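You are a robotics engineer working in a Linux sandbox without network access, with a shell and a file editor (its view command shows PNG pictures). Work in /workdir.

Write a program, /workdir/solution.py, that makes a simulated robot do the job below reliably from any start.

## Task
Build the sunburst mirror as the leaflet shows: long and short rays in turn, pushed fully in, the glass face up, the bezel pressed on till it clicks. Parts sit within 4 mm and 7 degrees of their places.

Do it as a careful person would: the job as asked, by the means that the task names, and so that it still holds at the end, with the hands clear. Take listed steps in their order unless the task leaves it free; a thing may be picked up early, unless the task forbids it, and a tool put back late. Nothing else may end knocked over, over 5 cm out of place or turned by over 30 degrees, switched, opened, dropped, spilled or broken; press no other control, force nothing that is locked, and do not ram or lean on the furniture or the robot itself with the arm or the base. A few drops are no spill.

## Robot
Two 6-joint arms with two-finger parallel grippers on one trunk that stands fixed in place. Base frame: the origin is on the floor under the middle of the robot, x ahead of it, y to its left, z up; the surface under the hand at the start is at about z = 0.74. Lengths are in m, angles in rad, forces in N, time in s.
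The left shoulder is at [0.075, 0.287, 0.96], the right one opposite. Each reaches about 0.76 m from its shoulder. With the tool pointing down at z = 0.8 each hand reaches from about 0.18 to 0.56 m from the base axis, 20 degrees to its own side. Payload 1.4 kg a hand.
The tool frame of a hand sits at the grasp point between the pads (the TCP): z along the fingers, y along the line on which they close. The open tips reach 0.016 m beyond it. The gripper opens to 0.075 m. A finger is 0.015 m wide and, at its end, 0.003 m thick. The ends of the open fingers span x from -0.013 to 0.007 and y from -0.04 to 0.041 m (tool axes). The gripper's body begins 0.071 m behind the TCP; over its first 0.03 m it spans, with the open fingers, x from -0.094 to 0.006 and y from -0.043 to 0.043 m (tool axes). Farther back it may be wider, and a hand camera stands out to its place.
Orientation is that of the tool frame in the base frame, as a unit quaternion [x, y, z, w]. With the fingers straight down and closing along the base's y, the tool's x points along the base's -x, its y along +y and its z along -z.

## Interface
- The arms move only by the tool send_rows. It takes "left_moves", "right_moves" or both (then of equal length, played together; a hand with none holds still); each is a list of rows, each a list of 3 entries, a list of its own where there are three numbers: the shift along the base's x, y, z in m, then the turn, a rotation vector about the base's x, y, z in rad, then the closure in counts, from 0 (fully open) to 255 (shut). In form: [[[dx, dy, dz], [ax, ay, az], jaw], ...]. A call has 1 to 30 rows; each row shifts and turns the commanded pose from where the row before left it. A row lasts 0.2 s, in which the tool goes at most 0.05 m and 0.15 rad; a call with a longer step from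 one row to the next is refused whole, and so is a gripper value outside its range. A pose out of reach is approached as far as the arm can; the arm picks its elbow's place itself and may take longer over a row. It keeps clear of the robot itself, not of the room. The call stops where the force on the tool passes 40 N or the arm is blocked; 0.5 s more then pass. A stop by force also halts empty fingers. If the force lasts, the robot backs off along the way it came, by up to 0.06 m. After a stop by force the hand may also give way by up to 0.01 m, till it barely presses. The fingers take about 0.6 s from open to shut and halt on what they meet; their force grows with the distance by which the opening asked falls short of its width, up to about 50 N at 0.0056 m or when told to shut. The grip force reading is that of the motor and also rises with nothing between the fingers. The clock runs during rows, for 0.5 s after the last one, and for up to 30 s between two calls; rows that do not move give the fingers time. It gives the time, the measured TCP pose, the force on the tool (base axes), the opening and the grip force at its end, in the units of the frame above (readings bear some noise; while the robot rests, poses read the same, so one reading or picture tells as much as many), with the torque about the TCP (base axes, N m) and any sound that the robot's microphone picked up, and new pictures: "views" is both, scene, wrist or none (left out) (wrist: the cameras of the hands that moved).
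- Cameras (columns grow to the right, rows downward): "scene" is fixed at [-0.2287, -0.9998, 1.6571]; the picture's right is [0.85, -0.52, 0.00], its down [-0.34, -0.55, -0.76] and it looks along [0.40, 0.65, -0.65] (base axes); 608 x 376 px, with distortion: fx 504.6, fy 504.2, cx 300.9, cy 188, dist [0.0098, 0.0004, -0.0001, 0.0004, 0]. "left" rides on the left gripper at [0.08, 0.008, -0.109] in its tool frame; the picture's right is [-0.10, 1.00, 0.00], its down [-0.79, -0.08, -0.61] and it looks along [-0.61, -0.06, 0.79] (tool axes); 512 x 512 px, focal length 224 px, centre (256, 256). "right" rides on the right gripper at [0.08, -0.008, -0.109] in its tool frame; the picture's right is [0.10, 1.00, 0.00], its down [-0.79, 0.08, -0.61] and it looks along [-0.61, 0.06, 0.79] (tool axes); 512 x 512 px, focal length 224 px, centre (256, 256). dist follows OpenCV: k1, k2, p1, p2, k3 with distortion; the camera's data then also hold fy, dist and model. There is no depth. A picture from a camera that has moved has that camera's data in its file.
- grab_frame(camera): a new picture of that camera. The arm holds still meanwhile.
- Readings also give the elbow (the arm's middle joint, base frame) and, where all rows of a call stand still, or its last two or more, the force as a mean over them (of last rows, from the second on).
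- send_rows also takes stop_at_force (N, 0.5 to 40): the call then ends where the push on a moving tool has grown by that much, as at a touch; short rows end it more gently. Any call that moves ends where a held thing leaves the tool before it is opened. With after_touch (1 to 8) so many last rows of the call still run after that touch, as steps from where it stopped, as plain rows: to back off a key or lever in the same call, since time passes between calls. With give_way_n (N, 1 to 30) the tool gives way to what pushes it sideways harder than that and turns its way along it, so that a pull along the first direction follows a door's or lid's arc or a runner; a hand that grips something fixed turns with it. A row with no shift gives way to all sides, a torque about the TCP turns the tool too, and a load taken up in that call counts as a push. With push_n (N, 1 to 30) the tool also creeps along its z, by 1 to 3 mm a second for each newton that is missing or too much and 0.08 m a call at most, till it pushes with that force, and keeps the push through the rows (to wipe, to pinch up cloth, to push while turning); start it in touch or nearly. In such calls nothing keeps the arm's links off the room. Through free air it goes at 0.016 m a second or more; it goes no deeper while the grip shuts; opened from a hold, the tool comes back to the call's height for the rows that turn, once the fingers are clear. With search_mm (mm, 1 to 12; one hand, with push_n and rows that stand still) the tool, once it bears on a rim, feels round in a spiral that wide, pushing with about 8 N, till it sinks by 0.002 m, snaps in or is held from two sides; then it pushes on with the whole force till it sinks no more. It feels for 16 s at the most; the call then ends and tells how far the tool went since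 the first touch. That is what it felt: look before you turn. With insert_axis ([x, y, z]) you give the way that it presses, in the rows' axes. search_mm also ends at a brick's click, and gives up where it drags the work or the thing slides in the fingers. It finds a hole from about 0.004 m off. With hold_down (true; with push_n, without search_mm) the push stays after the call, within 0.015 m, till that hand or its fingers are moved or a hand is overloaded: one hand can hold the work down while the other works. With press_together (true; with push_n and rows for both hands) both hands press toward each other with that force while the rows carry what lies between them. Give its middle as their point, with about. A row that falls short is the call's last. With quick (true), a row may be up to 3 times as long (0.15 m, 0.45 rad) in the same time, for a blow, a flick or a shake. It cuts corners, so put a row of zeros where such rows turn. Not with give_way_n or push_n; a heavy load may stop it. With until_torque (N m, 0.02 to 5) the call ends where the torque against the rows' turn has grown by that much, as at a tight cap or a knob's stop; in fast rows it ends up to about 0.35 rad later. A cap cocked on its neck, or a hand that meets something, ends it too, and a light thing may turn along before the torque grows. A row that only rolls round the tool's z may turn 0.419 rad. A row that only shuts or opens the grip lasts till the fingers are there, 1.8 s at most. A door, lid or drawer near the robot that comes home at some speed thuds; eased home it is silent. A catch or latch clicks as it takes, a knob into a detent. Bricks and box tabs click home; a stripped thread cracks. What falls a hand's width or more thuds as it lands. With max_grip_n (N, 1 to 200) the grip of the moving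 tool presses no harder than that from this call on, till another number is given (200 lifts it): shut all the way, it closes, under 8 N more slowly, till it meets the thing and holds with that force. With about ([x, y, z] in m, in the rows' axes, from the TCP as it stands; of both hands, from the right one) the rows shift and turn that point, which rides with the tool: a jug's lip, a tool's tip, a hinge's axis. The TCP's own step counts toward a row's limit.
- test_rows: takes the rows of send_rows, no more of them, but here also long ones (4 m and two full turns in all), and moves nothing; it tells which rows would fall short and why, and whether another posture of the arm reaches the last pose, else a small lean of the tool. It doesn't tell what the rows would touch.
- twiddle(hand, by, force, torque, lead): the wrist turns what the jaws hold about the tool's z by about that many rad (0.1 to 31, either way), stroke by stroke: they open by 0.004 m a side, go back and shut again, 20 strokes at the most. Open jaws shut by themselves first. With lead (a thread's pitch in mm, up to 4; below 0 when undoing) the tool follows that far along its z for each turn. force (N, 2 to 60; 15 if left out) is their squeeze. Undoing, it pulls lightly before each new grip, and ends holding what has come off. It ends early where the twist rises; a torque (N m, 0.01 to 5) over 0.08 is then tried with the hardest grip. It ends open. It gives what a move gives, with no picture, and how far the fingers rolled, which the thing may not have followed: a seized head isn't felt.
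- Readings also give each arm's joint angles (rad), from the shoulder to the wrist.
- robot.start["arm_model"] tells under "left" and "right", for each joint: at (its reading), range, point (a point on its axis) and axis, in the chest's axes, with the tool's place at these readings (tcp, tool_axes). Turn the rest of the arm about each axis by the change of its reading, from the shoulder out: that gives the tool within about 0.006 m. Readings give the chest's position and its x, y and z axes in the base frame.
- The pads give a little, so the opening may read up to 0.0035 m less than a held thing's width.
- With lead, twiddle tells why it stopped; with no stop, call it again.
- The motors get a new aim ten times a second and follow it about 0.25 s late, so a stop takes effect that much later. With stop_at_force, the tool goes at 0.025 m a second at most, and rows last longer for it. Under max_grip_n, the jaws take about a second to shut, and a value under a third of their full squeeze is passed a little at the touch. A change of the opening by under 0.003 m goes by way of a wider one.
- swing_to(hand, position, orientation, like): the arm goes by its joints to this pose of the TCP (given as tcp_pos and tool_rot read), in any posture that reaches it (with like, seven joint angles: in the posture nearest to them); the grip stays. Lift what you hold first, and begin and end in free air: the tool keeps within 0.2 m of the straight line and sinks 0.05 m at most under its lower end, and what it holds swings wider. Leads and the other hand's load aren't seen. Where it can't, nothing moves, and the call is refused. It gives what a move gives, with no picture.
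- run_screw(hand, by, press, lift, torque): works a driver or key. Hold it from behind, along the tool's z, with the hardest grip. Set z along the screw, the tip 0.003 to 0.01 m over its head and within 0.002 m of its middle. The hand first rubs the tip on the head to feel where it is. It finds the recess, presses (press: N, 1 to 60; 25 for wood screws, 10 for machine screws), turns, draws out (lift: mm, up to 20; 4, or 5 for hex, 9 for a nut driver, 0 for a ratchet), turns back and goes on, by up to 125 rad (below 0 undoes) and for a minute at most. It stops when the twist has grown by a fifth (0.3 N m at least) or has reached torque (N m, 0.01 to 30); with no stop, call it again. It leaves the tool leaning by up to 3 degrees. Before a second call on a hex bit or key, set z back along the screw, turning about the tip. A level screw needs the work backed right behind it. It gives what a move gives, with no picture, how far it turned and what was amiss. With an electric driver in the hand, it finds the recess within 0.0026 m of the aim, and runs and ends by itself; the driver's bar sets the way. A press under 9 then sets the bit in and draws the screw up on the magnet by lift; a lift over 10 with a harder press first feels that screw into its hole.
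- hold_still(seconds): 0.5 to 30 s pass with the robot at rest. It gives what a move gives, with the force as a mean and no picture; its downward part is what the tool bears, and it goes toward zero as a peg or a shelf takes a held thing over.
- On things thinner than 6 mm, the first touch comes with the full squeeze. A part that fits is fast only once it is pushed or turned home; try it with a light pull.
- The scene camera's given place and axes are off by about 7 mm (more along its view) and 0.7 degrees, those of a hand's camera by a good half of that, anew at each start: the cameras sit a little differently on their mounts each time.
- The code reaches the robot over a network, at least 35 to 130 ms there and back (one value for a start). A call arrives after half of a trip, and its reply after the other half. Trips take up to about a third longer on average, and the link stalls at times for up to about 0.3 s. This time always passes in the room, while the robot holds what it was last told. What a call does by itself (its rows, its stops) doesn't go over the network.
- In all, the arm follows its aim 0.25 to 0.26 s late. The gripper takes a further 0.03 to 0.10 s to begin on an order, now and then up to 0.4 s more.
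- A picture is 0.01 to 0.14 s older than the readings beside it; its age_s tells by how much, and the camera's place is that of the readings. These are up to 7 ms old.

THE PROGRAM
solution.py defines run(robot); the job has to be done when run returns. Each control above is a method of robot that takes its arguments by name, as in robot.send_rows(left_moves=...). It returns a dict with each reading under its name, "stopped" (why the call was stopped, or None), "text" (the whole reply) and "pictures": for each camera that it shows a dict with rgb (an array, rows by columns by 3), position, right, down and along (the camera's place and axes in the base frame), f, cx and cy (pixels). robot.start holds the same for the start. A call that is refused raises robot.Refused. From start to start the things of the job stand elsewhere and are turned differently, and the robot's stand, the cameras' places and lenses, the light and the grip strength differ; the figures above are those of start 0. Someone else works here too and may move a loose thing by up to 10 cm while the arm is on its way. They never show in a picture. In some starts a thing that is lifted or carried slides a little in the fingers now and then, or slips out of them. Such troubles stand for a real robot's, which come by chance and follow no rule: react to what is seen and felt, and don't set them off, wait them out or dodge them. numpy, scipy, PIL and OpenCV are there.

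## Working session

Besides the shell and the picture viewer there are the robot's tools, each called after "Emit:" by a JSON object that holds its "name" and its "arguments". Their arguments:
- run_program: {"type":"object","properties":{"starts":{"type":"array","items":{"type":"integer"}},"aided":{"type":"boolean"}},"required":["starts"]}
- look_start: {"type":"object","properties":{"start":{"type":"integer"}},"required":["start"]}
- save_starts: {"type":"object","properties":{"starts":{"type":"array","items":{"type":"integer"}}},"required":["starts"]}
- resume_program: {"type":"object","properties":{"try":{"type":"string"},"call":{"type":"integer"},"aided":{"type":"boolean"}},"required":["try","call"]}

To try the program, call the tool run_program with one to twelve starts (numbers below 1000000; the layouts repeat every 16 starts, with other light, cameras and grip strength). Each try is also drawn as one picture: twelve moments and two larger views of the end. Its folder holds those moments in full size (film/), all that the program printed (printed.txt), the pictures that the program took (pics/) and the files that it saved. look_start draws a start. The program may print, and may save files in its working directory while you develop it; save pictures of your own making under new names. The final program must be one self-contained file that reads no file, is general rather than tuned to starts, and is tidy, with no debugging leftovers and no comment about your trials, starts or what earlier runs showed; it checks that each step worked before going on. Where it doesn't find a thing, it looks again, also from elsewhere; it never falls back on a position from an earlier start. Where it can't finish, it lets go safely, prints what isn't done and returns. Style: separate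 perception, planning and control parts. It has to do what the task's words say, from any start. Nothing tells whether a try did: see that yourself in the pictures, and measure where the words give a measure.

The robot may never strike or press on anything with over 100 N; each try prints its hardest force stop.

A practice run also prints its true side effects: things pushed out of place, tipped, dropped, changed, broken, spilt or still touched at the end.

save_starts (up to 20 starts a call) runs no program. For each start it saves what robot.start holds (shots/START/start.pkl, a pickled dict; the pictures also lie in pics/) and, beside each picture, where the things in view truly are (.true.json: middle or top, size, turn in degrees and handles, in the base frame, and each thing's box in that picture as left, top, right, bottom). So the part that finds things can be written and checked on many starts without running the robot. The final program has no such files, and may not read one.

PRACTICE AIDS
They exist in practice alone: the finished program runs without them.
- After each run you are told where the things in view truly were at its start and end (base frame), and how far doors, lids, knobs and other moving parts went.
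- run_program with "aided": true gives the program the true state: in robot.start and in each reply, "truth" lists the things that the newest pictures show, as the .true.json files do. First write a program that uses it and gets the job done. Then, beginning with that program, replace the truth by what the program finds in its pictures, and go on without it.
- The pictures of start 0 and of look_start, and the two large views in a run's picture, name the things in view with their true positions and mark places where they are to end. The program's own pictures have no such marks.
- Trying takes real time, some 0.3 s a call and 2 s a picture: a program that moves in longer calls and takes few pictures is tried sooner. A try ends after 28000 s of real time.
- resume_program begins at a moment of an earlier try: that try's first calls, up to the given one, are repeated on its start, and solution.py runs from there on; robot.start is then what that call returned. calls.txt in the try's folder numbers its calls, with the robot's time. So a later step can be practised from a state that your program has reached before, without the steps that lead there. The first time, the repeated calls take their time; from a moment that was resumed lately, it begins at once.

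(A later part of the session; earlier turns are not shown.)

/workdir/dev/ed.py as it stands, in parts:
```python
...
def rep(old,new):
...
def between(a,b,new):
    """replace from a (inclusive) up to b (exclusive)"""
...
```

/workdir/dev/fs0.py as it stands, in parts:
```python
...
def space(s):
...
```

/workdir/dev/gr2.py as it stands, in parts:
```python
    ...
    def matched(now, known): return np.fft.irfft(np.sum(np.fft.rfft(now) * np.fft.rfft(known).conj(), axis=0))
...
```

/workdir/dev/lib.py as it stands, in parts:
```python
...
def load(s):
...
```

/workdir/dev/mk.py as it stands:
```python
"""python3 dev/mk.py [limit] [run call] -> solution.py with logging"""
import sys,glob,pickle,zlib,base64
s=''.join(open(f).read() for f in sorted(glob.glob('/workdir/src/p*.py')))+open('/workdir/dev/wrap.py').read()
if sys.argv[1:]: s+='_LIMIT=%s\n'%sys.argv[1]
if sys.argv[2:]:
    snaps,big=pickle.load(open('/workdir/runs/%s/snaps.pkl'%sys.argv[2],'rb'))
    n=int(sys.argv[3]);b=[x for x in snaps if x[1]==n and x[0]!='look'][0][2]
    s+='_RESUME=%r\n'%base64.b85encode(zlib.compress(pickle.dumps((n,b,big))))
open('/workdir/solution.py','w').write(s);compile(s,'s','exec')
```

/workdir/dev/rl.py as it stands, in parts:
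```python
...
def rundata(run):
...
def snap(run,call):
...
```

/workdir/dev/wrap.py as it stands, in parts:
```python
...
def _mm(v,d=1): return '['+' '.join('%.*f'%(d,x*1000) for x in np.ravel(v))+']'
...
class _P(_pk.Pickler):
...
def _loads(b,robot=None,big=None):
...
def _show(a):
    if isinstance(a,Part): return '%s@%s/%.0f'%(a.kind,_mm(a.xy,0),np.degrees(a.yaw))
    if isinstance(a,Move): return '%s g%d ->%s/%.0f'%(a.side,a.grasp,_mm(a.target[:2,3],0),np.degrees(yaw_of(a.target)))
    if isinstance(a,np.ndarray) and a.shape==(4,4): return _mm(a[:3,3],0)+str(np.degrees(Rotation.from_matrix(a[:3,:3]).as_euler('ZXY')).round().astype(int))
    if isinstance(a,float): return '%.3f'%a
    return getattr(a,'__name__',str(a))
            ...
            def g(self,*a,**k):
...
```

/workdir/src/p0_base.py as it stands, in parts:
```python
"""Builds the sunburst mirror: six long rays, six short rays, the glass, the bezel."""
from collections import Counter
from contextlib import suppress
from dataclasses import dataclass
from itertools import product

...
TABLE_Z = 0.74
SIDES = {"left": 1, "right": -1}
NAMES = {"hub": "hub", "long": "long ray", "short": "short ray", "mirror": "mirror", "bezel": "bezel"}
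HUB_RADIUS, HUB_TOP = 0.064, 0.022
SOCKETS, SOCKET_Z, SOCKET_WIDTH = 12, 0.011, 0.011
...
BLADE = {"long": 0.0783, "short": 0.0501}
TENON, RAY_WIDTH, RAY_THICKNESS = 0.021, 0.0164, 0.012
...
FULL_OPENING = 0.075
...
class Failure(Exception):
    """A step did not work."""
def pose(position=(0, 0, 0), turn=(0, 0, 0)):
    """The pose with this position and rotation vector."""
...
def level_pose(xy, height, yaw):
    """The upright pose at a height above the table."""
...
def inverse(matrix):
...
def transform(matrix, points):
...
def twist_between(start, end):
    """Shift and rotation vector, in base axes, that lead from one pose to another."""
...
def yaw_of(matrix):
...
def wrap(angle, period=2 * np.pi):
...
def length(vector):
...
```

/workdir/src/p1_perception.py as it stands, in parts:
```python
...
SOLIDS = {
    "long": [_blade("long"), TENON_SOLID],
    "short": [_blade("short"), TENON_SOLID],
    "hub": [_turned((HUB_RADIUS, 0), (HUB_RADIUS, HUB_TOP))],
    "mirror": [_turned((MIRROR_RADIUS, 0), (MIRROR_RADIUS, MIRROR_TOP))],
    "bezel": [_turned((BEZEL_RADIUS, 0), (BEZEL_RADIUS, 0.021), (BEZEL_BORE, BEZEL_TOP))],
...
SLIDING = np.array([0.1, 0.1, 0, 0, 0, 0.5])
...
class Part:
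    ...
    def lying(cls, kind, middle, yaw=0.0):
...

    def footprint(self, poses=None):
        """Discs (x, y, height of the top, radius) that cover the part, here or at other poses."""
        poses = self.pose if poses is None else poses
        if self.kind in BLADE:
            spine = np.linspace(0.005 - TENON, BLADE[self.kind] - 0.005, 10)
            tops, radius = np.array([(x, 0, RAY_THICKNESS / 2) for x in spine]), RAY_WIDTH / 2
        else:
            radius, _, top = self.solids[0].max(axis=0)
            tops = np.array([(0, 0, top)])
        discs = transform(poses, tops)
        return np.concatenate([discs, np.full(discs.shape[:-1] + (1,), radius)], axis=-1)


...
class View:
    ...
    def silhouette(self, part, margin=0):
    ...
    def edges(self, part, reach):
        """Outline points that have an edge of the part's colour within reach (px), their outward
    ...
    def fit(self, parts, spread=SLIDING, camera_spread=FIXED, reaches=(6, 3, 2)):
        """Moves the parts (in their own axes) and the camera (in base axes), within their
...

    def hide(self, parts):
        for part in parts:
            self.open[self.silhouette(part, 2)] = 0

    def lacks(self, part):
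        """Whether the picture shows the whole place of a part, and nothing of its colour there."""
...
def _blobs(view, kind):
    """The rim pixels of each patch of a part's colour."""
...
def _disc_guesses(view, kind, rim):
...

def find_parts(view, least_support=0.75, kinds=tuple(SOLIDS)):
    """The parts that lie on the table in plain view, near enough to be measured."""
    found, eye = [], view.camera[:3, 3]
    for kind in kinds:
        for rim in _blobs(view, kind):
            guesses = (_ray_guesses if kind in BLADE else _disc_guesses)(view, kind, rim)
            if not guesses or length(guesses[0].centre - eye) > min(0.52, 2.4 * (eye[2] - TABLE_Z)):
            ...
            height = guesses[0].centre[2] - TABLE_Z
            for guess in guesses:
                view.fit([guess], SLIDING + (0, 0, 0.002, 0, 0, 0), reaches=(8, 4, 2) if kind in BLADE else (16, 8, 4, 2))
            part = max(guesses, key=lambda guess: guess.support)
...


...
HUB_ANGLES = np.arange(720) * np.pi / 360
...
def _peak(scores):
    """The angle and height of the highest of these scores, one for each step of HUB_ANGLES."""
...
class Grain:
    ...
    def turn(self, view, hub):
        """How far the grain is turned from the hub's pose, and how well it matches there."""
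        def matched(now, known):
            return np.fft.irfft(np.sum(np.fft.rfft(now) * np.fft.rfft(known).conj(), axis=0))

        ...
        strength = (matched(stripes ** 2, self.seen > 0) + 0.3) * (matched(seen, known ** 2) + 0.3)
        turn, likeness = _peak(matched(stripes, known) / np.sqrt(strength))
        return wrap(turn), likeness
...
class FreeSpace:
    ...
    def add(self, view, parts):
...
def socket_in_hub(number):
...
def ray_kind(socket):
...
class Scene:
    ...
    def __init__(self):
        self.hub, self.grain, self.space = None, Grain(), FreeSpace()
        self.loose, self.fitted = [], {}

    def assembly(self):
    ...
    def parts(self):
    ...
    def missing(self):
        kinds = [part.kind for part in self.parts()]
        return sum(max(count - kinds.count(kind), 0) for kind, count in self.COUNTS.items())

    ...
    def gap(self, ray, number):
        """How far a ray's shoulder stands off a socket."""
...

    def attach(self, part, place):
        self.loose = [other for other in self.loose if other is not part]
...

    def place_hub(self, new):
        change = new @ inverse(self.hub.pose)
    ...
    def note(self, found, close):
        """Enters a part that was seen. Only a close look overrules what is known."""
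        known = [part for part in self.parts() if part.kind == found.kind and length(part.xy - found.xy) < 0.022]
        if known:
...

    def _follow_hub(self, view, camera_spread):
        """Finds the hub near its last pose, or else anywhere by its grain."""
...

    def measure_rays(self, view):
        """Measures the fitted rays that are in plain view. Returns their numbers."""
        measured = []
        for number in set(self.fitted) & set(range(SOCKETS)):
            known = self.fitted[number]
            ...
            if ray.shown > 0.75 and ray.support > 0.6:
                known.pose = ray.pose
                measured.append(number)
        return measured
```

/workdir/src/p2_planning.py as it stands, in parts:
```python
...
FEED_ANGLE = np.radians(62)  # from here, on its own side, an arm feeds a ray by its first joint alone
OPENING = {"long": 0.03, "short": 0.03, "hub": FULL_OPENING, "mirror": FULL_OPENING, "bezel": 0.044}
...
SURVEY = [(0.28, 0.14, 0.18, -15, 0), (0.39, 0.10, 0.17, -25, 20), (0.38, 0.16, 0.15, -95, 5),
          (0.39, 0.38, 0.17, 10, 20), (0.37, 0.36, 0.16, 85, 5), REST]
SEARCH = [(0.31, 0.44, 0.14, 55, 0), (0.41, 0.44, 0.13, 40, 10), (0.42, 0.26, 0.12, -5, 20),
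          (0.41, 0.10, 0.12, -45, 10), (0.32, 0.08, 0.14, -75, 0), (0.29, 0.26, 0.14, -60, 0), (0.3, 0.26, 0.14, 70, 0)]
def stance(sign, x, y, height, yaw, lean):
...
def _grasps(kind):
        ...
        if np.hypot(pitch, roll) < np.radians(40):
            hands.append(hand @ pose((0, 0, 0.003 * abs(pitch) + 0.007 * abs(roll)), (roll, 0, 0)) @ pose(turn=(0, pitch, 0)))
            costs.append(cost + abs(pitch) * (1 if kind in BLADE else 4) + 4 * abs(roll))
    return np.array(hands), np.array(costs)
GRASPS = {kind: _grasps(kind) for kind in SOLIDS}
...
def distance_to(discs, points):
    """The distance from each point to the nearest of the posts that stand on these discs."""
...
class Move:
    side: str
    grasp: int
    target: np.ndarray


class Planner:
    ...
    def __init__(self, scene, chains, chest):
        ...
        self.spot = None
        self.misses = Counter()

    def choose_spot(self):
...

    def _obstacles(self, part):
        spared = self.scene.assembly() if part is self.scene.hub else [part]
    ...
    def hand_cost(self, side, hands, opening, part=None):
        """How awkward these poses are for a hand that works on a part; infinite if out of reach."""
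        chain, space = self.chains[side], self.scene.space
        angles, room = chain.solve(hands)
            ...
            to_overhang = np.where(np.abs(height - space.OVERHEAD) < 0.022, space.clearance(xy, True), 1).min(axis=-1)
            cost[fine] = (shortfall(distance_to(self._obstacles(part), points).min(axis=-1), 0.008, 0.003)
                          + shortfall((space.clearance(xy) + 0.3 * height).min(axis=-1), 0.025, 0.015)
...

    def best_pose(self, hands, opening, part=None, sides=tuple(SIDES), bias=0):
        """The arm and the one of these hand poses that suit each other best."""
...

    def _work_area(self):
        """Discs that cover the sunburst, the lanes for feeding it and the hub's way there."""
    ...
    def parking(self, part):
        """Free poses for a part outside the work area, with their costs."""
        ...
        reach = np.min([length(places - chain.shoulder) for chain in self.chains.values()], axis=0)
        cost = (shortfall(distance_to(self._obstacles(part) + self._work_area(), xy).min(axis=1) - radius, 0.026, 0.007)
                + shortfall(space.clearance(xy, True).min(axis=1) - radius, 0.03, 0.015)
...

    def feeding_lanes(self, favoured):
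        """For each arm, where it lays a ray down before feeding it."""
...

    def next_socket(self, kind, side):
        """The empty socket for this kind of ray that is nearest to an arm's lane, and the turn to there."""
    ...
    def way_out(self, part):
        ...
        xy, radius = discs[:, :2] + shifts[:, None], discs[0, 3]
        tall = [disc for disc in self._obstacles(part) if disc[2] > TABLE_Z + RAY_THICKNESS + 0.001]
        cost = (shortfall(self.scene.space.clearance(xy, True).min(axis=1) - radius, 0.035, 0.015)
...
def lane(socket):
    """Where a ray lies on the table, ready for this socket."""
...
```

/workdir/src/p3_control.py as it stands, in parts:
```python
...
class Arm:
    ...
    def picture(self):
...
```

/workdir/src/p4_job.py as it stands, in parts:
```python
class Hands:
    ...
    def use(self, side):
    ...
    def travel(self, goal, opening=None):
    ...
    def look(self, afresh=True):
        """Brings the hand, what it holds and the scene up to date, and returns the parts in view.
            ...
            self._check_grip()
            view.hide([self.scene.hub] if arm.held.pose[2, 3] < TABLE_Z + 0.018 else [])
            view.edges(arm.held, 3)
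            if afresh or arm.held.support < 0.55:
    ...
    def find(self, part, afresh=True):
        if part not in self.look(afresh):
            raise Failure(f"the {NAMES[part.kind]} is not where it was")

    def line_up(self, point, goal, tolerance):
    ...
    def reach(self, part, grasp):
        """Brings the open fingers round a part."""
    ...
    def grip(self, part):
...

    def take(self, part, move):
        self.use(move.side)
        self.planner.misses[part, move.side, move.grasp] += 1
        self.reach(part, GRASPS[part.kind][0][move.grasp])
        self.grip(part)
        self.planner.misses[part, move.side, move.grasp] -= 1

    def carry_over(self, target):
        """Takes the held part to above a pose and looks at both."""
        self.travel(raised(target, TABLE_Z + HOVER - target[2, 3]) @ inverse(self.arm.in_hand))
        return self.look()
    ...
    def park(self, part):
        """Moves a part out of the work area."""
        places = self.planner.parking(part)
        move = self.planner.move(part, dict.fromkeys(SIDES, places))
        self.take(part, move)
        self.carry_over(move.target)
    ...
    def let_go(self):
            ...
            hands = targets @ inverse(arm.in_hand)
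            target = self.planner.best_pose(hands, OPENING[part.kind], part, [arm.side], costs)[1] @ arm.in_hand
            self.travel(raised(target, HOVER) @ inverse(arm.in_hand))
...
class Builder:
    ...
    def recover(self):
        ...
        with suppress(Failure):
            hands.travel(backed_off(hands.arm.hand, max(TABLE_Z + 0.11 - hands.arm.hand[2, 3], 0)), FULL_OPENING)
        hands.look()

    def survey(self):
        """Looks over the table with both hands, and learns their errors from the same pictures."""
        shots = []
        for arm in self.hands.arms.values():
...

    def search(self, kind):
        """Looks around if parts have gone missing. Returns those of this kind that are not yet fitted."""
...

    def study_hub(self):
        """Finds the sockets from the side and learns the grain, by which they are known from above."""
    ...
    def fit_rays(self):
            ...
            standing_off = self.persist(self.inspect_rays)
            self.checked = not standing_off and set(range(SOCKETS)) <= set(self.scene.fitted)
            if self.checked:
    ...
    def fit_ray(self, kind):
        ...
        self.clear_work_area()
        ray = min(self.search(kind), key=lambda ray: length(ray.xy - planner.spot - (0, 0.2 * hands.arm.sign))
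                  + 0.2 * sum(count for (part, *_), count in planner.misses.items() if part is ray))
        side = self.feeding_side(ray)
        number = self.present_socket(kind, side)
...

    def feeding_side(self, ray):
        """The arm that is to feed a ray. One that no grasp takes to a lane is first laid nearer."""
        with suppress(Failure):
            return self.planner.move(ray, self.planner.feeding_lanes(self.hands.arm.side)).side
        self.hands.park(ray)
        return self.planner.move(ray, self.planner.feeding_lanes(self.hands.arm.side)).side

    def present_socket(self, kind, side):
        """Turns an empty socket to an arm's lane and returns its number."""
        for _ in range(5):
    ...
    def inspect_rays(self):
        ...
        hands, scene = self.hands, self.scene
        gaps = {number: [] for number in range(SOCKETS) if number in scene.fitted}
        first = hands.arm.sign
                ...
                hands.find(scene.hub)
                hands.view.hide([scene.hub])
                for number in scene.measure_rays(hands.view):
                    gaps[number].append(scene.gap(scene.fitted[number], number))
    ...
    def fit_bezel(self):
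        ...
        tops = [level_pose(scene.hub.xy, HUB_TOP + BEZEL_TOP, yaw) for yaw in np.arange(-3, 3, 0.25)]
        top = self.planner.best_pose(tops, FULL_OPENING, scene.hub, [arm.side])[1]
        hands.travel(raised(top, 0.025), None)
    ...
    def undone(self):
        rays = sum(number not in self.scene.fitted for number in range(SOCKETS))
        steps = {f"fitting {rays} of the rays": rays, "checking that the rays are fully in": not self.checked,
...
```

```bash
cd /workdir/dev; cat pl0.py; cat > q1.py <<'E'
from rl import *
d='/workdir/runs/033_start0';snaps,big=pickle.load(open(d+'/snaps.pkl','rb'))
B=_loads([s for s in snaps if s[1]==221 and s[0]=='fit_ray'][0][2],None,_loads(big));P=B.planner
ray=min(B.scene.loose,key=lambda p:length(p.xy-(.557,.094)))
G,A=GRASPS['long']
for side in SIDES:
    c=A+P.hand_cost(side,ray.pose@G,.03,ray);t=P.feeding_lanes(side)[side][0][0];c2=P.hand_cost(side,t@G,.03,ray)
    for i in list(np.argsort(c)[:4])+list(np.argsort(c+c2)[:4]): print(side,i,_show(G[i]),'%.2f %.2f %.2f'%(A[i],c[i],c2[i]))
E
python3 q1.py
```

```text
from fs0 import *
def setup(s):
    st,log,T=load(s)
    sc=Scene();sc.space=space(s)
    for p in true_parts(T): sc.note(p,False)
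    ch={h:Chain(st,h) for h in SIDES}
    for h in ch: ch[h].errors=A[s][2][h]
    pl=Planner(sc,ch,st['chest position']);pl.choose_spot()
    return st,sc,pl
def desc(pl,p,m):
    g=GRASPS[p.kind]; c=pl.hand_cost(m.side,(p.pose@g[0][m.grasp])[None],OPENING[p.kind],p)[0]; c2=pl.hand_cost(m.side,(m.target@g[0][m.grasp])[None],OPENING[p.kind],p)[0]
    return '%s%s(%.1f,%.1f,%.1f)'%(m.side[0].upper(),p.kind[0],g[1][m.grasp],c,c2)
if __name__!="__main__": sys.argv=["",]; range16=[]
else: range16=range(16)
ims=[]
for s in (map(int,sys.argv[1:]) if sys.argv[1:] else range16):
    st,sc,pl=setup(s);t=time.time();out=[]
    im=pic(s,sc.space)
    try:
        while pl.in_the_way():
            p=pl.in_the_way()[0];pk=pl.parking(p);m=pl.move(p,dict.fromkeys(SIDES,pk));out.append(desc(pl,p,m)+'%.1f'%pk[1][[np.allclose(x,m.target) for x in pk[0]].index(True)]);p.pose=m.target
            for d in p.footprint():cv2.circle(im,px(d),int(d[3]*280),(255,0,0))
            if len(out)>20:break
        out.append('|');side='right'
        for kind in ['long']*6+['short']*6:
            ray=min([p for p in sc.loose if p.kind==kind],key=lambda r:length(r.xy-pl.spot-(0,.2*SIDES[side])))
            try: pl.move(ray,pl.feeding_lanes(side))
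            except Failure: m=pl.move(ray,dict.fromkeys(SIDES,pl.parking(ray)));out.append("PARK"+desc(pl,ray,m));ray.pose=m.target
            side=pl.move(ray,pl.feeding_lanes(side)).side
            n,turn=pl.next_socket(kind,side)
            while abs(turn)>.15 or length(sc.hub.xy-pl.spot)>.014:
                tg=level_pose(pl.spot,0,sc.hub.yaw+np.clip(turn,-1.7,1.7));m=pl.move(sc.hub,{h:([tg],[h!=side]) for h in SIDES})
                if not sc.fitted: out.append(desc(pl,sc.hub,m))
                sc.place_hub(tg);n,turn=pl.next_socket(kind,side)
            m=pl.move(ray,{side:([lane(sc.socket(n))],[0])});out.append(desc(pl,ray,m));ray.pose=sc.socket(n);sc.attach(ray,n)
        for kind in ('mirror','bezel'):
            p=[p for p in sc.loose if p.kind==kind][0]
            seats=[level_pose(sc.hub.xy,HUB_TOP,p.yaw+t_) for t_ in np.arange(-3,3,.5)]
            m=pl.move(p,dict.fromkeys(SIDES,(seats,np.zeros(len(seats)))));out.append(desc(pl,p,m)+str(pl.way_out(p)));p.pose=m.target;sc.attach(p,kind)
    except Failure as e: out.append('FAIL '+str(e))
    cv2.circle(im,px(pl.spot),int(.15*280),(255,0,255));ims.append(im)
    print(s,pl.spot,'front %.3f'%sc.space.front,'%.0fs'%(time.time()-t),' '.join(out))
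if ims: sheet(ims,4)
left 3 [18 0 -2][ 0 20  0] 1.40 2.84 4.24
left 155 [25 0 -2][ 0 20  0] 1.54 2.90 4.82
left 10 [18 0 -1][ 0 20 12] 1.61 2.95 4.50
left 162 [25 0 -1][ 0 20 12] 1.75 3.02 5.58
left 1 [18 0 -3][ 0 10  0] 0.70 3.38 2.50
left 77 [9 0 -3][ 0 10  0] 0.88 3.58 2.42
left 40 [18 0 -3][180 -10   0] 1.00 3.74 2.60
left 15 [18 0 -2][  0  10 -12] 0.91 3.65 2.70
right 300 [38 0 1][180 -30 -24] 3.21 4.14 0.15
right 224 [25 0 1][180 -30 -24] 2.95 4.20 0.14
right 72 [18 0 1][180 -30 -24] 2.81 4.49 0.14
right 281 [38 0 -2][180  10 -12] 1.61 inf 0.13
right 300 [38 0 1][180 -30 -24] 3.21 4.14 0.15
right 224 [25 0 1][180 -30 -24] 2.95 4.20 0.14
right 72 [18 0 1][180 -30 -24] 2.81 4.49 0.14
right 281 [38 0 -2][180  10 -12] 1.61 inf 0.13
```

```bash
cd /workdir/dev; python3 - <<'E'
from ed import *
between('''    def _follow_hub(self''','''    def measure_rays''','''    def doubt(self, part):
        """Counts a part as missing until it is seen again."""
        self.hub_lost |= part is self.hub
        self.loose = [other for other in self.loose if other is not part]

    def _follow_hub(self, view, camera_spread):
        """Finds the hub near its last place, or else anywhere in the picture."""
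        elsewhere = [guess.xy for rim in _blobs(view, "hub") for guess in _disc_guesses(view, "hub", rim)]
        for xy in [self.hub.xy] + elsewhere:
            hub = Part.lying("hub", xy, self.hub.yaw)
            if length(hub.centre - view.camera[:3, 3]) > 0.42:
                continue
            view.fit([hub], SLIDING, reaches=(24, 12, 6))
            stayed = length(hub.xy - self.hub.xy) < 0.015
            clear = view.without(self.fitted.values() if stayed else [])
            clear.fit([hub], SLIDING, camera_spread)
            if hub.support > 0.4 and _well_rounded(clear, hub):
                turn, likeness = self.grain.turn(clear, hub)
                if likeness > 0.5 or stayed and hub.support > 0.6:
                    trust = 3 * np.clip((likeness - 0.45) / 0.3, 0, 1.3) ** 2
                    self.place_hub(hub.pose @ pose(turn=(0, 0, turn * (trust > 0))))
                    clear.open = view.open
                    turns = self._turns_of_rays(clear.without([hub]))
                    self.place_hub(self.hub.pose @ pose(turn=(0, 0, sum(turns) / (len(turns) + trust + 0.1))))
                    return True
        return False

    def _turns_of_rays(self, view):
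        """How far the hub is turned from its pose, by each fitted ray that shows large and clear."""
        turns = []
        for number in self.rays():
            socket = self.socket(number)
            ray = self._seated(number, self.gap(self.fitted[number], number))
            view.fit([ray], np.array([0.001, 0.005, 0.0003, 0, 0.005, 0.03]), reaches=(12, 6, 3, 2))
            turn = transform(inverse(socket) @ ray.pose, (-TENON / 2, 0, 0))[1] / (HUB_RADIUS - TENON / 2)
            if len(view.edges(ray, 3)[0]) > 60 and ray.support > 0.6 and abs(turn) < 0.12:
                turns.append(turn)
        return turns

    def _follow_loose(self, view, found, held):
        """Finds again the known parts that are near but touch or hide behind something."""
        followed = []
        for part in self.loose:
            if part is held or length(part.centre - view.camera[:3, 3]) > 0.26 or any(map(part.coincides, found)):
                continue
            guess = Part(part.kind, part.pose)
            clear = view.without(other for other in self.parts() if other is not part and length(other.xy - part.xy) < 0.12)
            clear.fit([guess], SLIDING, reaches=(12, 6, 3, 2))
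            if guess.shown > 0.5 and guess.support > 0.75 and length(guess.xy - part.xy) < 0.012:
                followed.append(guess)
        return followed

    def observe(self, view, camera_spread, held=None):
        """Levels the view, brings the parts that it shows up to date and returns them."""
        clear = view.without([held] if held else [])
        seen = self.assembly() if self.hub and self._follow_hub(clear, camera_spread) else []
        clear = clear.without(self.fitted.values())
        found = find_parts(clear, 0.55, [kind for kind in SOLIDS if kind != "hub" or not self.hub])
        hubs = [Part("hub", self.hub.pose)] if seen else []
        clear.fit(found + hubs, SLIDING, camera_spread)
        view.camera = clear.camera
        for hub in hubs:
            self.place_hub(hub.pose)
            self.hub_lost = False
        found = [part for part in found if part.support > 0.7]
        found += self._follow_loose(clear, found, held)
        seen += [self.note(part, length(part.centre - view.camera[:3, 3]) < 0.3) for part in found]
        self.loose = [part for part in self.loose if part in seen or not clear.lacks(part)]
        return seen

''')
between('''        for number in set(self.fitted) & set(range(SOCKETS)):''','''            for guess in guesses:
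                view.fit([guess], np.array([0.01''','''        for number in self.rays():
            guesses = [self._seated(number, gap) for gap in (0, 0.008, 0.016)]
''')
rep("                known.pose = ray.pose\n","                self.fitted[number].pose = ray.pose\n")
between('''    def attach(self''','''    def place_hub''','''    def rays(self):
        """The numbers of the sockets that are filled."""
        return [number for number in range(SOCKETS) if number in self.fitted]

    def _seated(self, number, gap):
        """A ray as it hangs in a socket, where only its blade shows."""
        kind = ray_kind(number)
        return Part(kind, self.socket(number) @ pose((gap, 0, 0), (0, self.DROOP, 0)), SOLIDS[kind][:1])

    def attach(self, part, place):
        self.loose = [other for other in self.loose if other is not part]
        if part.kind in BLADE:
            self.fitted[place] = self._seated(place, max(self.gap(part, place), 0))
        else:
            self.fitted[place] = Part(part.kind, level_pose(self.hub.xy, HUB_TOP, part.yaw))

''')
rep('''    def hide(self, parts):
        for part in parts:
            self.open[self.silhouette(part, 2)] = 0
''','''    def without(self, parts):
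        """The same view with these parts blanked out."""
        view = copy(self)
        for part in parts:
            view.open = view.open * ~self.silhouette(part, 2)
        return view
''')
rep("from contextlib import suppress\n","from contextlib import suppress\nfrom copy import copy\n")
rep('''    def footprint(self''','''    def coincides(self, other):
        return self.kind == other.kind and length(self.xy - other.xy) < 0.022

    def footprint(self''')
rep("known = [part for part in self.parts() if part.kind == found.kind and length(part.xy - found.xy) < 0.022]","known = list(filter(found.coincides, self.parts()))")
rep('''def find_parts(view''','''def _well_rounded(view, disc):
    """Whether enough of a disc's rim shows to tell where it is."""
    spokes = view.edges(disc, 3)[0][:, :2] - disc.xy
    spokes /= length(spokes)[:, None]
    return len(spokes) > 30 and np.linalg.eigvalsh(spokes.T @ spokes)[0] > 0.09 * len(spokes)


def find_parts(view''')
rep('''        """How far the grain is turned from the hub's pose, and how well it matches there."""''','''        """How far the grain is turned from the hub's pose, and how well it matches there.
        The stripes look much alike, so a large turn has to match all the better."""''')
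rep("_peak(matched(stripes, known) / np.sqrt(strength))","_peak(matched(stripes, known) / np.sqrt(strength) - np.clip(np.abs(wrap(HUB_ANGLES)) - 0.1, 0, 0.25))")
rep("        self.loose, self.fitted = [], {}\n","        self.loose, self.fitted, self.hub_lost = [], {}, False\n")
rep("return sum(max(count - kinds.count(kind), 0) for kind, count in self.COUNTS.items())","return self.hub_lost + sum(max(count - kinds.count(kind), 0) for kind, count in self.COUNTS.items())")
rep("            view.hide([self.scene.hub] if arm.held.pose[2, 3] < TABLE_Z + 0.018 else [])\n","            view = view.without([self.scene.hub] if arm.held.pose[2, 3] < TABLE_Z + 0.018 else [])\n")
rep('''                hands.view.hide([scene.hub])
                for number in scene.measure_rays(hands.view):''','''                for number in scene.measure_rays(hands.view):''')
rep('''        measured = []
''','''        measured, view = [], view.without(part for part in self.assembly() if part.kind not in BLADE)
''')
rep('''        if part not in self.look(afresh):
''','''        if part not in self.look(afresh):
            self.scene.doubt(part)
''')
rep("gaps = {number: [] for number in range(SOCKETS) if number in scene.fitted}","gaps = {number: [] for number in scene.rays()}")
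rep("rays = sum(number not in self.scene.fitted for number in range(SOCKETS))","rays = SOCKETS - len(self.scene.rays())")
rep("not standing_off and set(range(SOCKETS)) <= set(self.scene.fitted)","not standing_off and len(self.scene.rays()) == SOCKETS")
E
cat > q2.py <<'E'
from rl import *
for run in sys.argv[1:]:
  L,_=rundata(run);E=[];un=[];t0=time.time()
  for n in L:
    B,T,args,p=snap(run,n);sc=B.scene;sc.hub_lost=False
    if sc.hub is None or not sc.grain.seen.any(): continue
    th=[t for t in T if t['name']=='mirror hub']
    if not th: continue
    if abs(wrap(sc.hub.yaw-np.radians(th[0]['yaw']),np.pi))>.1: continue
    try: seen=B.hands.look(*args[0],**args[1])
    except Failure: continue
    if sc.hub in seen: E.append([n,*(sc.hub.xy-th[0]['centre'][:2])*1e3,np.degrees(wrap(sc.hub.yaw-np.radians(th[0]['yaw']),np.pi))])
    else: un.append('%d(%.0f)'%(n,length(sc.hub.xy-B.hands.view.camera[:2,3])*1e3))
  E=np.array(E);m=np.median(E,0);print(run,len(E),m[1:],E.std(0)[1:],time.time()-t0);print(E[(length(E[:,1:3]-m[1:3])>6)|(abs(E[:,3])>1.1)]);print('unseen',*un)
E
python3 q2.py 033_start0 & python3 q2.py 033_start2 > /tmp/o2; wait; cat /tmp/o2
```

```text
033_start0 79 [-13.98   0.01  -0.05] [1.32 0.98 0.53] 14.625671625137329
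[[169.   -14.6    0.48  -1.17]
 [234.   -13.98   0.32   1.32]
 [247.   -15.04  -0.45   1.25]
 [260.   -14.67  -1.16   1.35]]
unseen 53(370) 59(338) 65(419) 92(392) 117(326) 192(359) 225(119) 240(192)
033_start2 109 [-5.15 -4.28 -0.25] [1.58 2.2  0.66] 20.476637840270996
[[ 33.    -2.39  -4.19  -1.86]
 [ 41.    -3.82  -4.44   3.25]
 [125.    -7.27  -4.4   -1.2 ]
 [255.    -5.85  -3.63  -1.26]
 [311.    -8.98  -1.85   1.31]
 [416.    -3.38  -3.93  -1.15]
 [483.    -0.29  -4.84  -1.92]
 [485.     1.04  -3.27  -2.18]
 [487.    -3.75  -7.11  -3.15]]
unseen 53(384) 70(284) 157(311) 192(314) 229(373) 236(192) 271(380) 318(194) 344(291) 350(196) 385(302) 392(194) 407(193) 422(195) 438(194) 453(191) 518(186)
```

```bash
cd /workdir/dev; python3 - <<'E'
from ed import *
rep('''    grasp: int
    target: np.ndarray
''','''    grasp: np.ndarray
    target: np.ndarray
    cost: float
''')
rep("        self.misses = Counter()\n","        self.misses = []  # hand poses at which a grasp went wrong\n")
rep("from collections import Counter\n","")
between("    def _obstacles(self","        chain, space = self.chains[side]",'''    def _obstacles(self, spared):
        return [disc for part in self.scene.parts() if part not in spared for disc in part.footprint()]

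    def hand_cost(self, side, hands, opening, spared=()):
        """How awkward these poses are for a hand that may touch the spared parts; infinite if out of reach."""
''')
rep("distance_to(self._obstacles(part), points)","distance_to(self._obstacles(spared), points)")
rep("distance_to(self._obstacles(part) + self._work_area(), xy)","distance_to(self._obstacles([part]) + self._work_area(), xy)")
rep("for disc in self._obstacles(part) if disc[2]","for disc in self._obstacles([part]) if disc[2]")
between("    def best_pose(self","    def _work_area",'''    def best_pose(self, hands, opening, spared=(), sides=tuple(SIDES), bias=0):
        """The arm and the one of these hand poses that suit each other best."""
        costs = np.array([self.hand_cost(side, np.array(hands), opening, spared) + bias for side in sides])
        if not np.isfinite(costs.min()):
            raise Failure("no arm reaches the hub")
        side, index = np.unravel_index(np.argmin(costs), costs.shape)
        return sides[side], hands[index]

    def _like_misses(self, hands):
        """How much these hand poses resemble those at which a grasp went wrong."""
        scale = np.repeat((0.04, 0.35), 3)
        return sum(np.exp(-np.sum((twist_between(miss, hands) / scale) ** 2, axis=-1)) for miss in self.misses)

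    def move(self, part, offers):
        """The best way to take a part to one of the poses on offer: for each arm, poses and their costs."""
        grasps, awkward = GRASPS[part.kind]
        opening, assembly = OPENING[part.kind], self.scene.assembly()
        best = Move(None, None, None, np.inf)
        for side, (targets, costs) in offers.items():
            hands = part.pose @ grasps
            taking = awkward + self._like_misses(hands) + self.hand_cost(side, hands, opening, assembly if part.kind == "hub" else [part])
            chosen = np.argsort(taking)[:min(600 // len(targets), np.isfinite(taking).sum())]
            if len(chosen):
                ends = (np.array(targets)[:, None] @ grasps[chosen]).reshape(-1, 4, 4)
                putting = self.hand_cost(side, ends, opening, [part, *assembly]).reshape(len(targets), -1)
                total = taking[chosen] + putting + np.array(costs)[:, None]
                target, grasp = np.unravel_index(np.argmin(total), total.shape)
                if total.min() < best.cost:
                    best = Move(side, grasps[chosen[grasp]], targets[target], total.min())
        return best

    def parking_move(self, part):
        return self.move(part, dict.fromkeys(SIDES, self.parking(part)))

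    def feeding_move(self, ray, favoured):
        """The best way to take a ray to the lane of one of the arms."""
        return self.move(ray, {side: ([lane(level_pose(self.spot, 0, sign * FEED_ANGLE) @ socket_in_hub(0))],
                                      [0.5 * (side != favoured)]) for side, sign in SIDES.items()})

    def next_ray(self, rays, side):
        """The ray that lies handiest for an arm."""
        return min(rays, key=lambda ray: length(ray.xy - self.spot - (0, 0.2 * SIDES[side]))
                   + 0.2 * sum(length(miss[:2, 3] - ray.xy) < 0.04 for miss in self.misses))

''')
between("    def feeding_lanes","    def next_socket","")
rep("0.003 * abs(pitch) + 0.007 * abs(roll)","0.002 * abs(pitch) + 0.004 * abs(roll)")
rep("+ 4 * abs(roll))","+ 3 * abs(roll) + 8 * roll ** 2)")
between("    def take(self","    def carry_over",'''    def take(self, part, move):
        if move.side is None:
            raise Failure(f"no arm can move the {NAMES[part.kind]}")
        self.use(move.side)
        self.planner.misses.append(part.pose @ move.grasp)
        self.reach(part, move.grasp)
        self.grip(part)
        self.planner.misses.pop()

''')
rep('''        places = self.planner.parking(part)
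        move = self.planner.move(part, dict.fromkeys(SIDES, places))
''','''        move = self.planner.parking_move(part)
''')
rep("self.planner.best_pose(hands, OPENING[part.kind], part, [arm.side], costs)","self.planner.best_pose(hands, OPENING[part.kind], [part], [arm.side], costs)")
rep("self.planner.best_pose(tops, FULL_OPENING, scene.hub, [arm.side])","self.planner.best_pose(tops, FULL_OPENING, scene.assembly(), [arm.side])")
between("        ray = min(self.search(kind)","        side = self.feeding_side","        ray = planner.next_ray(self.search(kind), hands.arm.side)\n")
between("    def feeding_side","    def present_socket",'''    def feeding_side(self, ray):
        """The arm that is to feed a ray. One that is awkward to take straight to a lane is first laid nearer."""
        move = self.planner.feeding_move(ray, self.hands.arm.side)
        if move.cost > 1.5 and move.cost >= 1 + self.planner.parking_move(ray).cost:
            self.hands.park(ray)
            move = self.planner.feeding_move(ray, self.hands.arm.side)
        return move.side or self.hands.arm.side

''')
rep('''FULL_OPENING)
        hands.look()

    def survey''','''FULL_OPENING)
        hands.look()
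        if self.scene.missing() > self.given_up:
            self.look_around()

    def survey''')
between("    def search(self","    def study_hub",'''    def look_around(self):
        """Looks from one place after another until no part is missing."""
        hands = self.hands
        sides = sorted(SIDES, key=lambda side: side != hands.arm.side)
        for side, place in [*product(sides, SEARCH), *product(sides[::-1], SURVEY)]:
            hands.travel(stance(hands.use(side).sign, *place), FULL_OPENING)
            seen = hands.look()
            self.scene.space.add(hands.view, seen)
            if not self.scene.missing():
                break
        self.given_up = self.scene.missing()

    def search(self, kind):
        """Looks around if parts have gone missing. Returns those of this kind that are not yet fitted."""
        def wanted():
            return [part for part in self.scene.parts() if part.kind == kind and part not in self.scene.fitted.values()]

        self.given_up = min(self.given_up, self.scene.missing())
        if self.scene.missing() > self.given_up or not wanted():
            self.look_around()
        if not wanted():
            raise Failure(f"no {NAMES[kind]} can be found")
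        return wanted()

''')
s=open('wrap.py').read()
s=s.replace("""return '%s g%d ->%s/%.0f'%(a.side,a.grasp,_mm(a.target[:2,3],0),np.degrees(yaw_of(a.target)))""","""return '%s c%.1f %s ->%s/%.0f'%(a.side,a.cost,_show(a.grasp),_mm(a.target[:2,3],0),np.degrees(yaw_of(a.target))) if a.side else 'none'""")
open('wrap.py','w').write(s)
s=open('pl0.py').read()
s=s.replace("""g=GRASPS[p.kind]; c=pl.hand_cost(m.side,(p.pose@g[0][m.grasp])[None],OPENING[p.kind],p)[0]; c2=pl.hand_cost(m.side,(m.target@g[0][m.grasp])[None],OPENING[p.kind],p)[0]
    return '%s%s(%.1f,%.1f,%.1f)'%(m.side[0].upper(),p.kind[0],g[1][m.grasp],c,c2)""","""e=np.degrees(Rotation.from_matrix(m.grasp[:3,:3]).as_euler('ZXY')).round()
    return '%s%s%.1f'%(m.side[0].upper(),p.kind[0],m.cost)+('(r%d,p%d)'%tuple(e[1:]) if abs(e[1:]).max()>13 else '')""")
s=s.replace("""            try: pl.move(ray,pl.feeding_lanes(side))
            except Failure: m=pl.move(ray,dict.fromkeys(SIDES,pl.parking(ray)));out""","""            m=pl.feeding_move(ray,side)
            if m.cost>1.5 and m.cost>=1+pl.parking_move(ray).cost: m=pl.parking_move(ray);out""").replace("pl.move(ray,pl.feeding_lanes(side)).side","pl.feeding_move(ray,side).side").replace("""+'%.1f'%pk[1][[np.allclose(x,m.target) for x in pk[0]].index(True)]""","")
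open('pl0.py','w').write(s)
E
python3 pl0.py 0 1 2 3 4 5 6 7 > /tmp/o1 & python3 pl0.py 8 9 10 11 12 13 14 15 > /tmp/o2; wait; cat /tmp/o1 /tmp/o2
```

```text
0 [0.37 0.  ] front 0.215 4s Ll1.1 Rs0.6 Rl0.6 Ls1.1 Rs1.0 | Lh1.0 Rl0.4 Rl2.7(r0,p-35) Ll5.7 Ll0.4 Ll0.1 Ll1.1(r0,p-35) Ls0.1 Rs0.1 Rs0.1 Rs0.1 Rs0.1 Rs0.1 Lm0.0[0. 0.] Rb0.1[-0.02  0.06]
1 [0.36 0.  ] front 0.170 4s Ls1.7(r0,p-35) Ll1.3 Rs0.4 Rs0.5 | Lh0.0 Ll0.2 Ll0.2 Ll0.4 Ll0.2 Ll1.2 Ll0.6 Ls0.2 Rs0.4 Rs0.2 Rs0.1 Rs0.5 Rs0.4 Lm0.1[0. 0.] Rb0.1[-0.06  0.02]
2 [0.37 0.  ] front 0.220 4s Rs0.9 Ll0.6 Rs0.8 | Lh1.0 Rl1.4 Ll0.4 Ll0.1 Ll0.1 Ll0.5 Ll0.6 Ls1.0 Ls0.8(r0,p-35) Rs0.4 Rs0.4 Rs0.1 Rs0.7 Lm0.0[0. 0.] Rb0.2[-0.06  0.02]
3 [0.36 0.  ] front 0.170 5s Ls0.5 Ls1.6(r0,p-35) Ll1.0 Ll0.8 Lm1.6 | Lh0.0 Ll0.6(r0,p-24) Ll0.2 Ll0.5(r0,p24) Ll0.4 Ll0.2 Ll0.2 Ls0.4 Rs0.2 Rs0.4 Rs0.1 Rs0.1 Rs2.4(r0,p-35) Lm0.0[0. 0.] Rb0.0[0. 0.]
4 [0.37 0.  ] front 0.215 4s Ls1.2 Ls0.9 Rl1.1 | Lh1.0 Rl0.1 Ll0.2 Ll0.2 Ll0.4 Ll2.7 Ll0.2 Ls0.1 Ls0.1 Rs3.8(r-10,p-35) Rs0.3 Rs0.6 Rs1.2 Lm0.0[ 0.01 -0.01] Rb0.0[0. 0.]
5 [0.37 0.  ] front 0.225 4s Rl0.5 Rs0.4 Ll0.5 Rs1.4 Ls0.9 | Lh1.7 Rl0.1 Ll0.1 Ll0.1 Ll0.3 Ll0.2 Ll0.3 Ls0.1 Rs0.1 Rs0.4 Rs0.5 Rs0.9(r0,p-24) Rs4.2(r0,p-35) Lm0.5[-0.02  0.  ] Rb0.0[0.01 0.01]
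6 [0.36 0.  ] front 0.175 5s Rb0.1 Rs0.3 Rl2.5(r0,p-35) Ll0.6 Rs1.1 Rs1.3(r0,p24) Ls1.4 | Lh0.0 Ll0.1 Ll0.2 Ll0.5(r0,p24) Ll0.4 Ll0.1 Ll0.2 Ls0.4 Rs0.5 Rs0.1 Rs0.1 Rs0.1 Rs2.7(r-10,p-35) Lm0.0[0. 0.] Rb0.0[0. 0.]
7 [0.36 0.  ] front 0.165 5s Rs0.3 Ll0.7 Rs1.1 Ll0.9 Rl1.5 | Rh0.4 Rl0.3 Ll0.6(r0,p-24) Ll0.4 Ll0.2 Ll0.1 Ll0.4 Rs0.6 Rs0.1 Rs0.1 Rs0.1 Rs0.5 Rs0.7 Lm0.9[-0.01  0.01] Rb0.0[-0.01  0.01]
8 [0.37 0.  ] front 0.225 4s Ll2.5 Ll0.8 Rs0.3 Rs1.9 | Lh0.0 Ll0.1 Ll0.1 Ll0.9(r0,p-24) Ll0.1 Ll0.4 Ll0.4 Ls0.4 Rs0.7 Rs0.1 Rs0.4 Rs0.1 Rs0.6(r0,p-24) Lm0.0[0. 0.] Rb0.0[-0.02  0.04]
9 [0.32 0.  ] front 0.120 4s Rs0.4 Ll0.7(r0,p24) Ll5.4(r-20,p0) Rl1.3 | Rh0.0 Rl0.1 Ll0.2 Ll0.9(r0,p-24) Ll0.3 Ll6.2(r10,p24) Ll0.6(r0,p-24) Rs1.1(r0,p24) Rs0.2 Rs0.3 Rs0.2 Rs0.4 Rs1.1(r0,p-24) Lm0.0[0. 0.] Rb0.0[0.   0.04]
10 [0.41 0.  ] front 0.275 4s Ll0.2 Ls3.5(r-20,p0) Rs0.2 Rs1.1(r0,p-24) Rs1.2 | Lh0.0 Ll0.1 Ll0.3 Ll0.5 Ll1.5(r0,p-24) Ll0.9 Ll1.1(r0,p-35) Ls0.1 Rs0.1 Rs0.1 Rs0.1 Rs0.5 Rs1.3 Lm0.0[0. 0.] Rb0.0[0. 0.]
11 [0.36 0.  ] front 0.185 5s Ll0.2 Rs0.7 Ll0.9 Ll0.8 | Lh0.0 Ll0.3 Ll0.1 Ll0.1 Ll0.4 Ll1.3(r0,p24) Ll0.1 Rs0.4 Rs0.4 Rs0.2 Rs0.1 Rs1.5(r0,p24) Rs6.3(r-30,p12) Lm0.0[0. 0.] Rb0.0[0. 0.]
12 [0.41 0.  ] front 0.275 4s Rs1.9(r0,p-35) Rs1.0 Ls0.8 Ls1.0 | Lh1.5 Ll0.6(r0,p-24) Ll0.1 Ll0.2 Ll0.9(r0,p-24) Ll1.1 Ll0.9 Ls0.4 Ls0.1 Rs0.4 Rs0.2 Rs0.1 PARKRs3.6(r-20,p-24) Rs0.2 Lm4.7(r0,p-24)[-0.04  0.04] Rb0.0[0. 0.]
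13 [0.41 0.  ] front 0.280 4s Ll0.7 Rs0.5 Rs0.4 Ll0.6 Rs1.3 | Lh1.5 Ll0.1 Ll0.6 Ll0.4 Ll1.4(r0,p-35) Ll0.2 Ll0.6(r0,p-24) Rs0.4 Rs0.1 Rs0.4 Rs0.4 Rs0.9 Rs0.4 Lm0.1[0. 0.] Rb0.7[-0.01  0.02]
14 [0.36 0.  ] front 0.165 4s Ll1.1 Ll1.1 Rb1.3 Ll1.5 | Rh1.4 Ll0.2 Ll0.3 Ll0.7 Ll0.4 Ll0.8 Ll0.2 Rs0.1 Rs0.4 Rs0.1 Rs0.1 Rs1.0(r0,p24) Rs2.3(r0,p24) Lm0.0[0. 0.] Rb0.0[0. 0.]
15 [0.4 0. ] front 0.265 5s Rs1.4(r0,p-24) Rs0.5 Rs0.9 Ls0.8 | PARKLl5.9(r20,p0) Lh0.3 Ll0.1 Ll0.1 Ll0.1 Ll0.4 PARKLl9.1(r20,p0) Ll0.1 Ll0.7 Ls0.2 Rs0.4 Rs0.4 Rs0.1 Rs0.1 Rs0.4 Lm0.4[-0.01  0.01] Rb0.0[0. 0.]
```

```bash
cd /workdir; python3 dev/mk.py 1300
```

```text
(no output)
```

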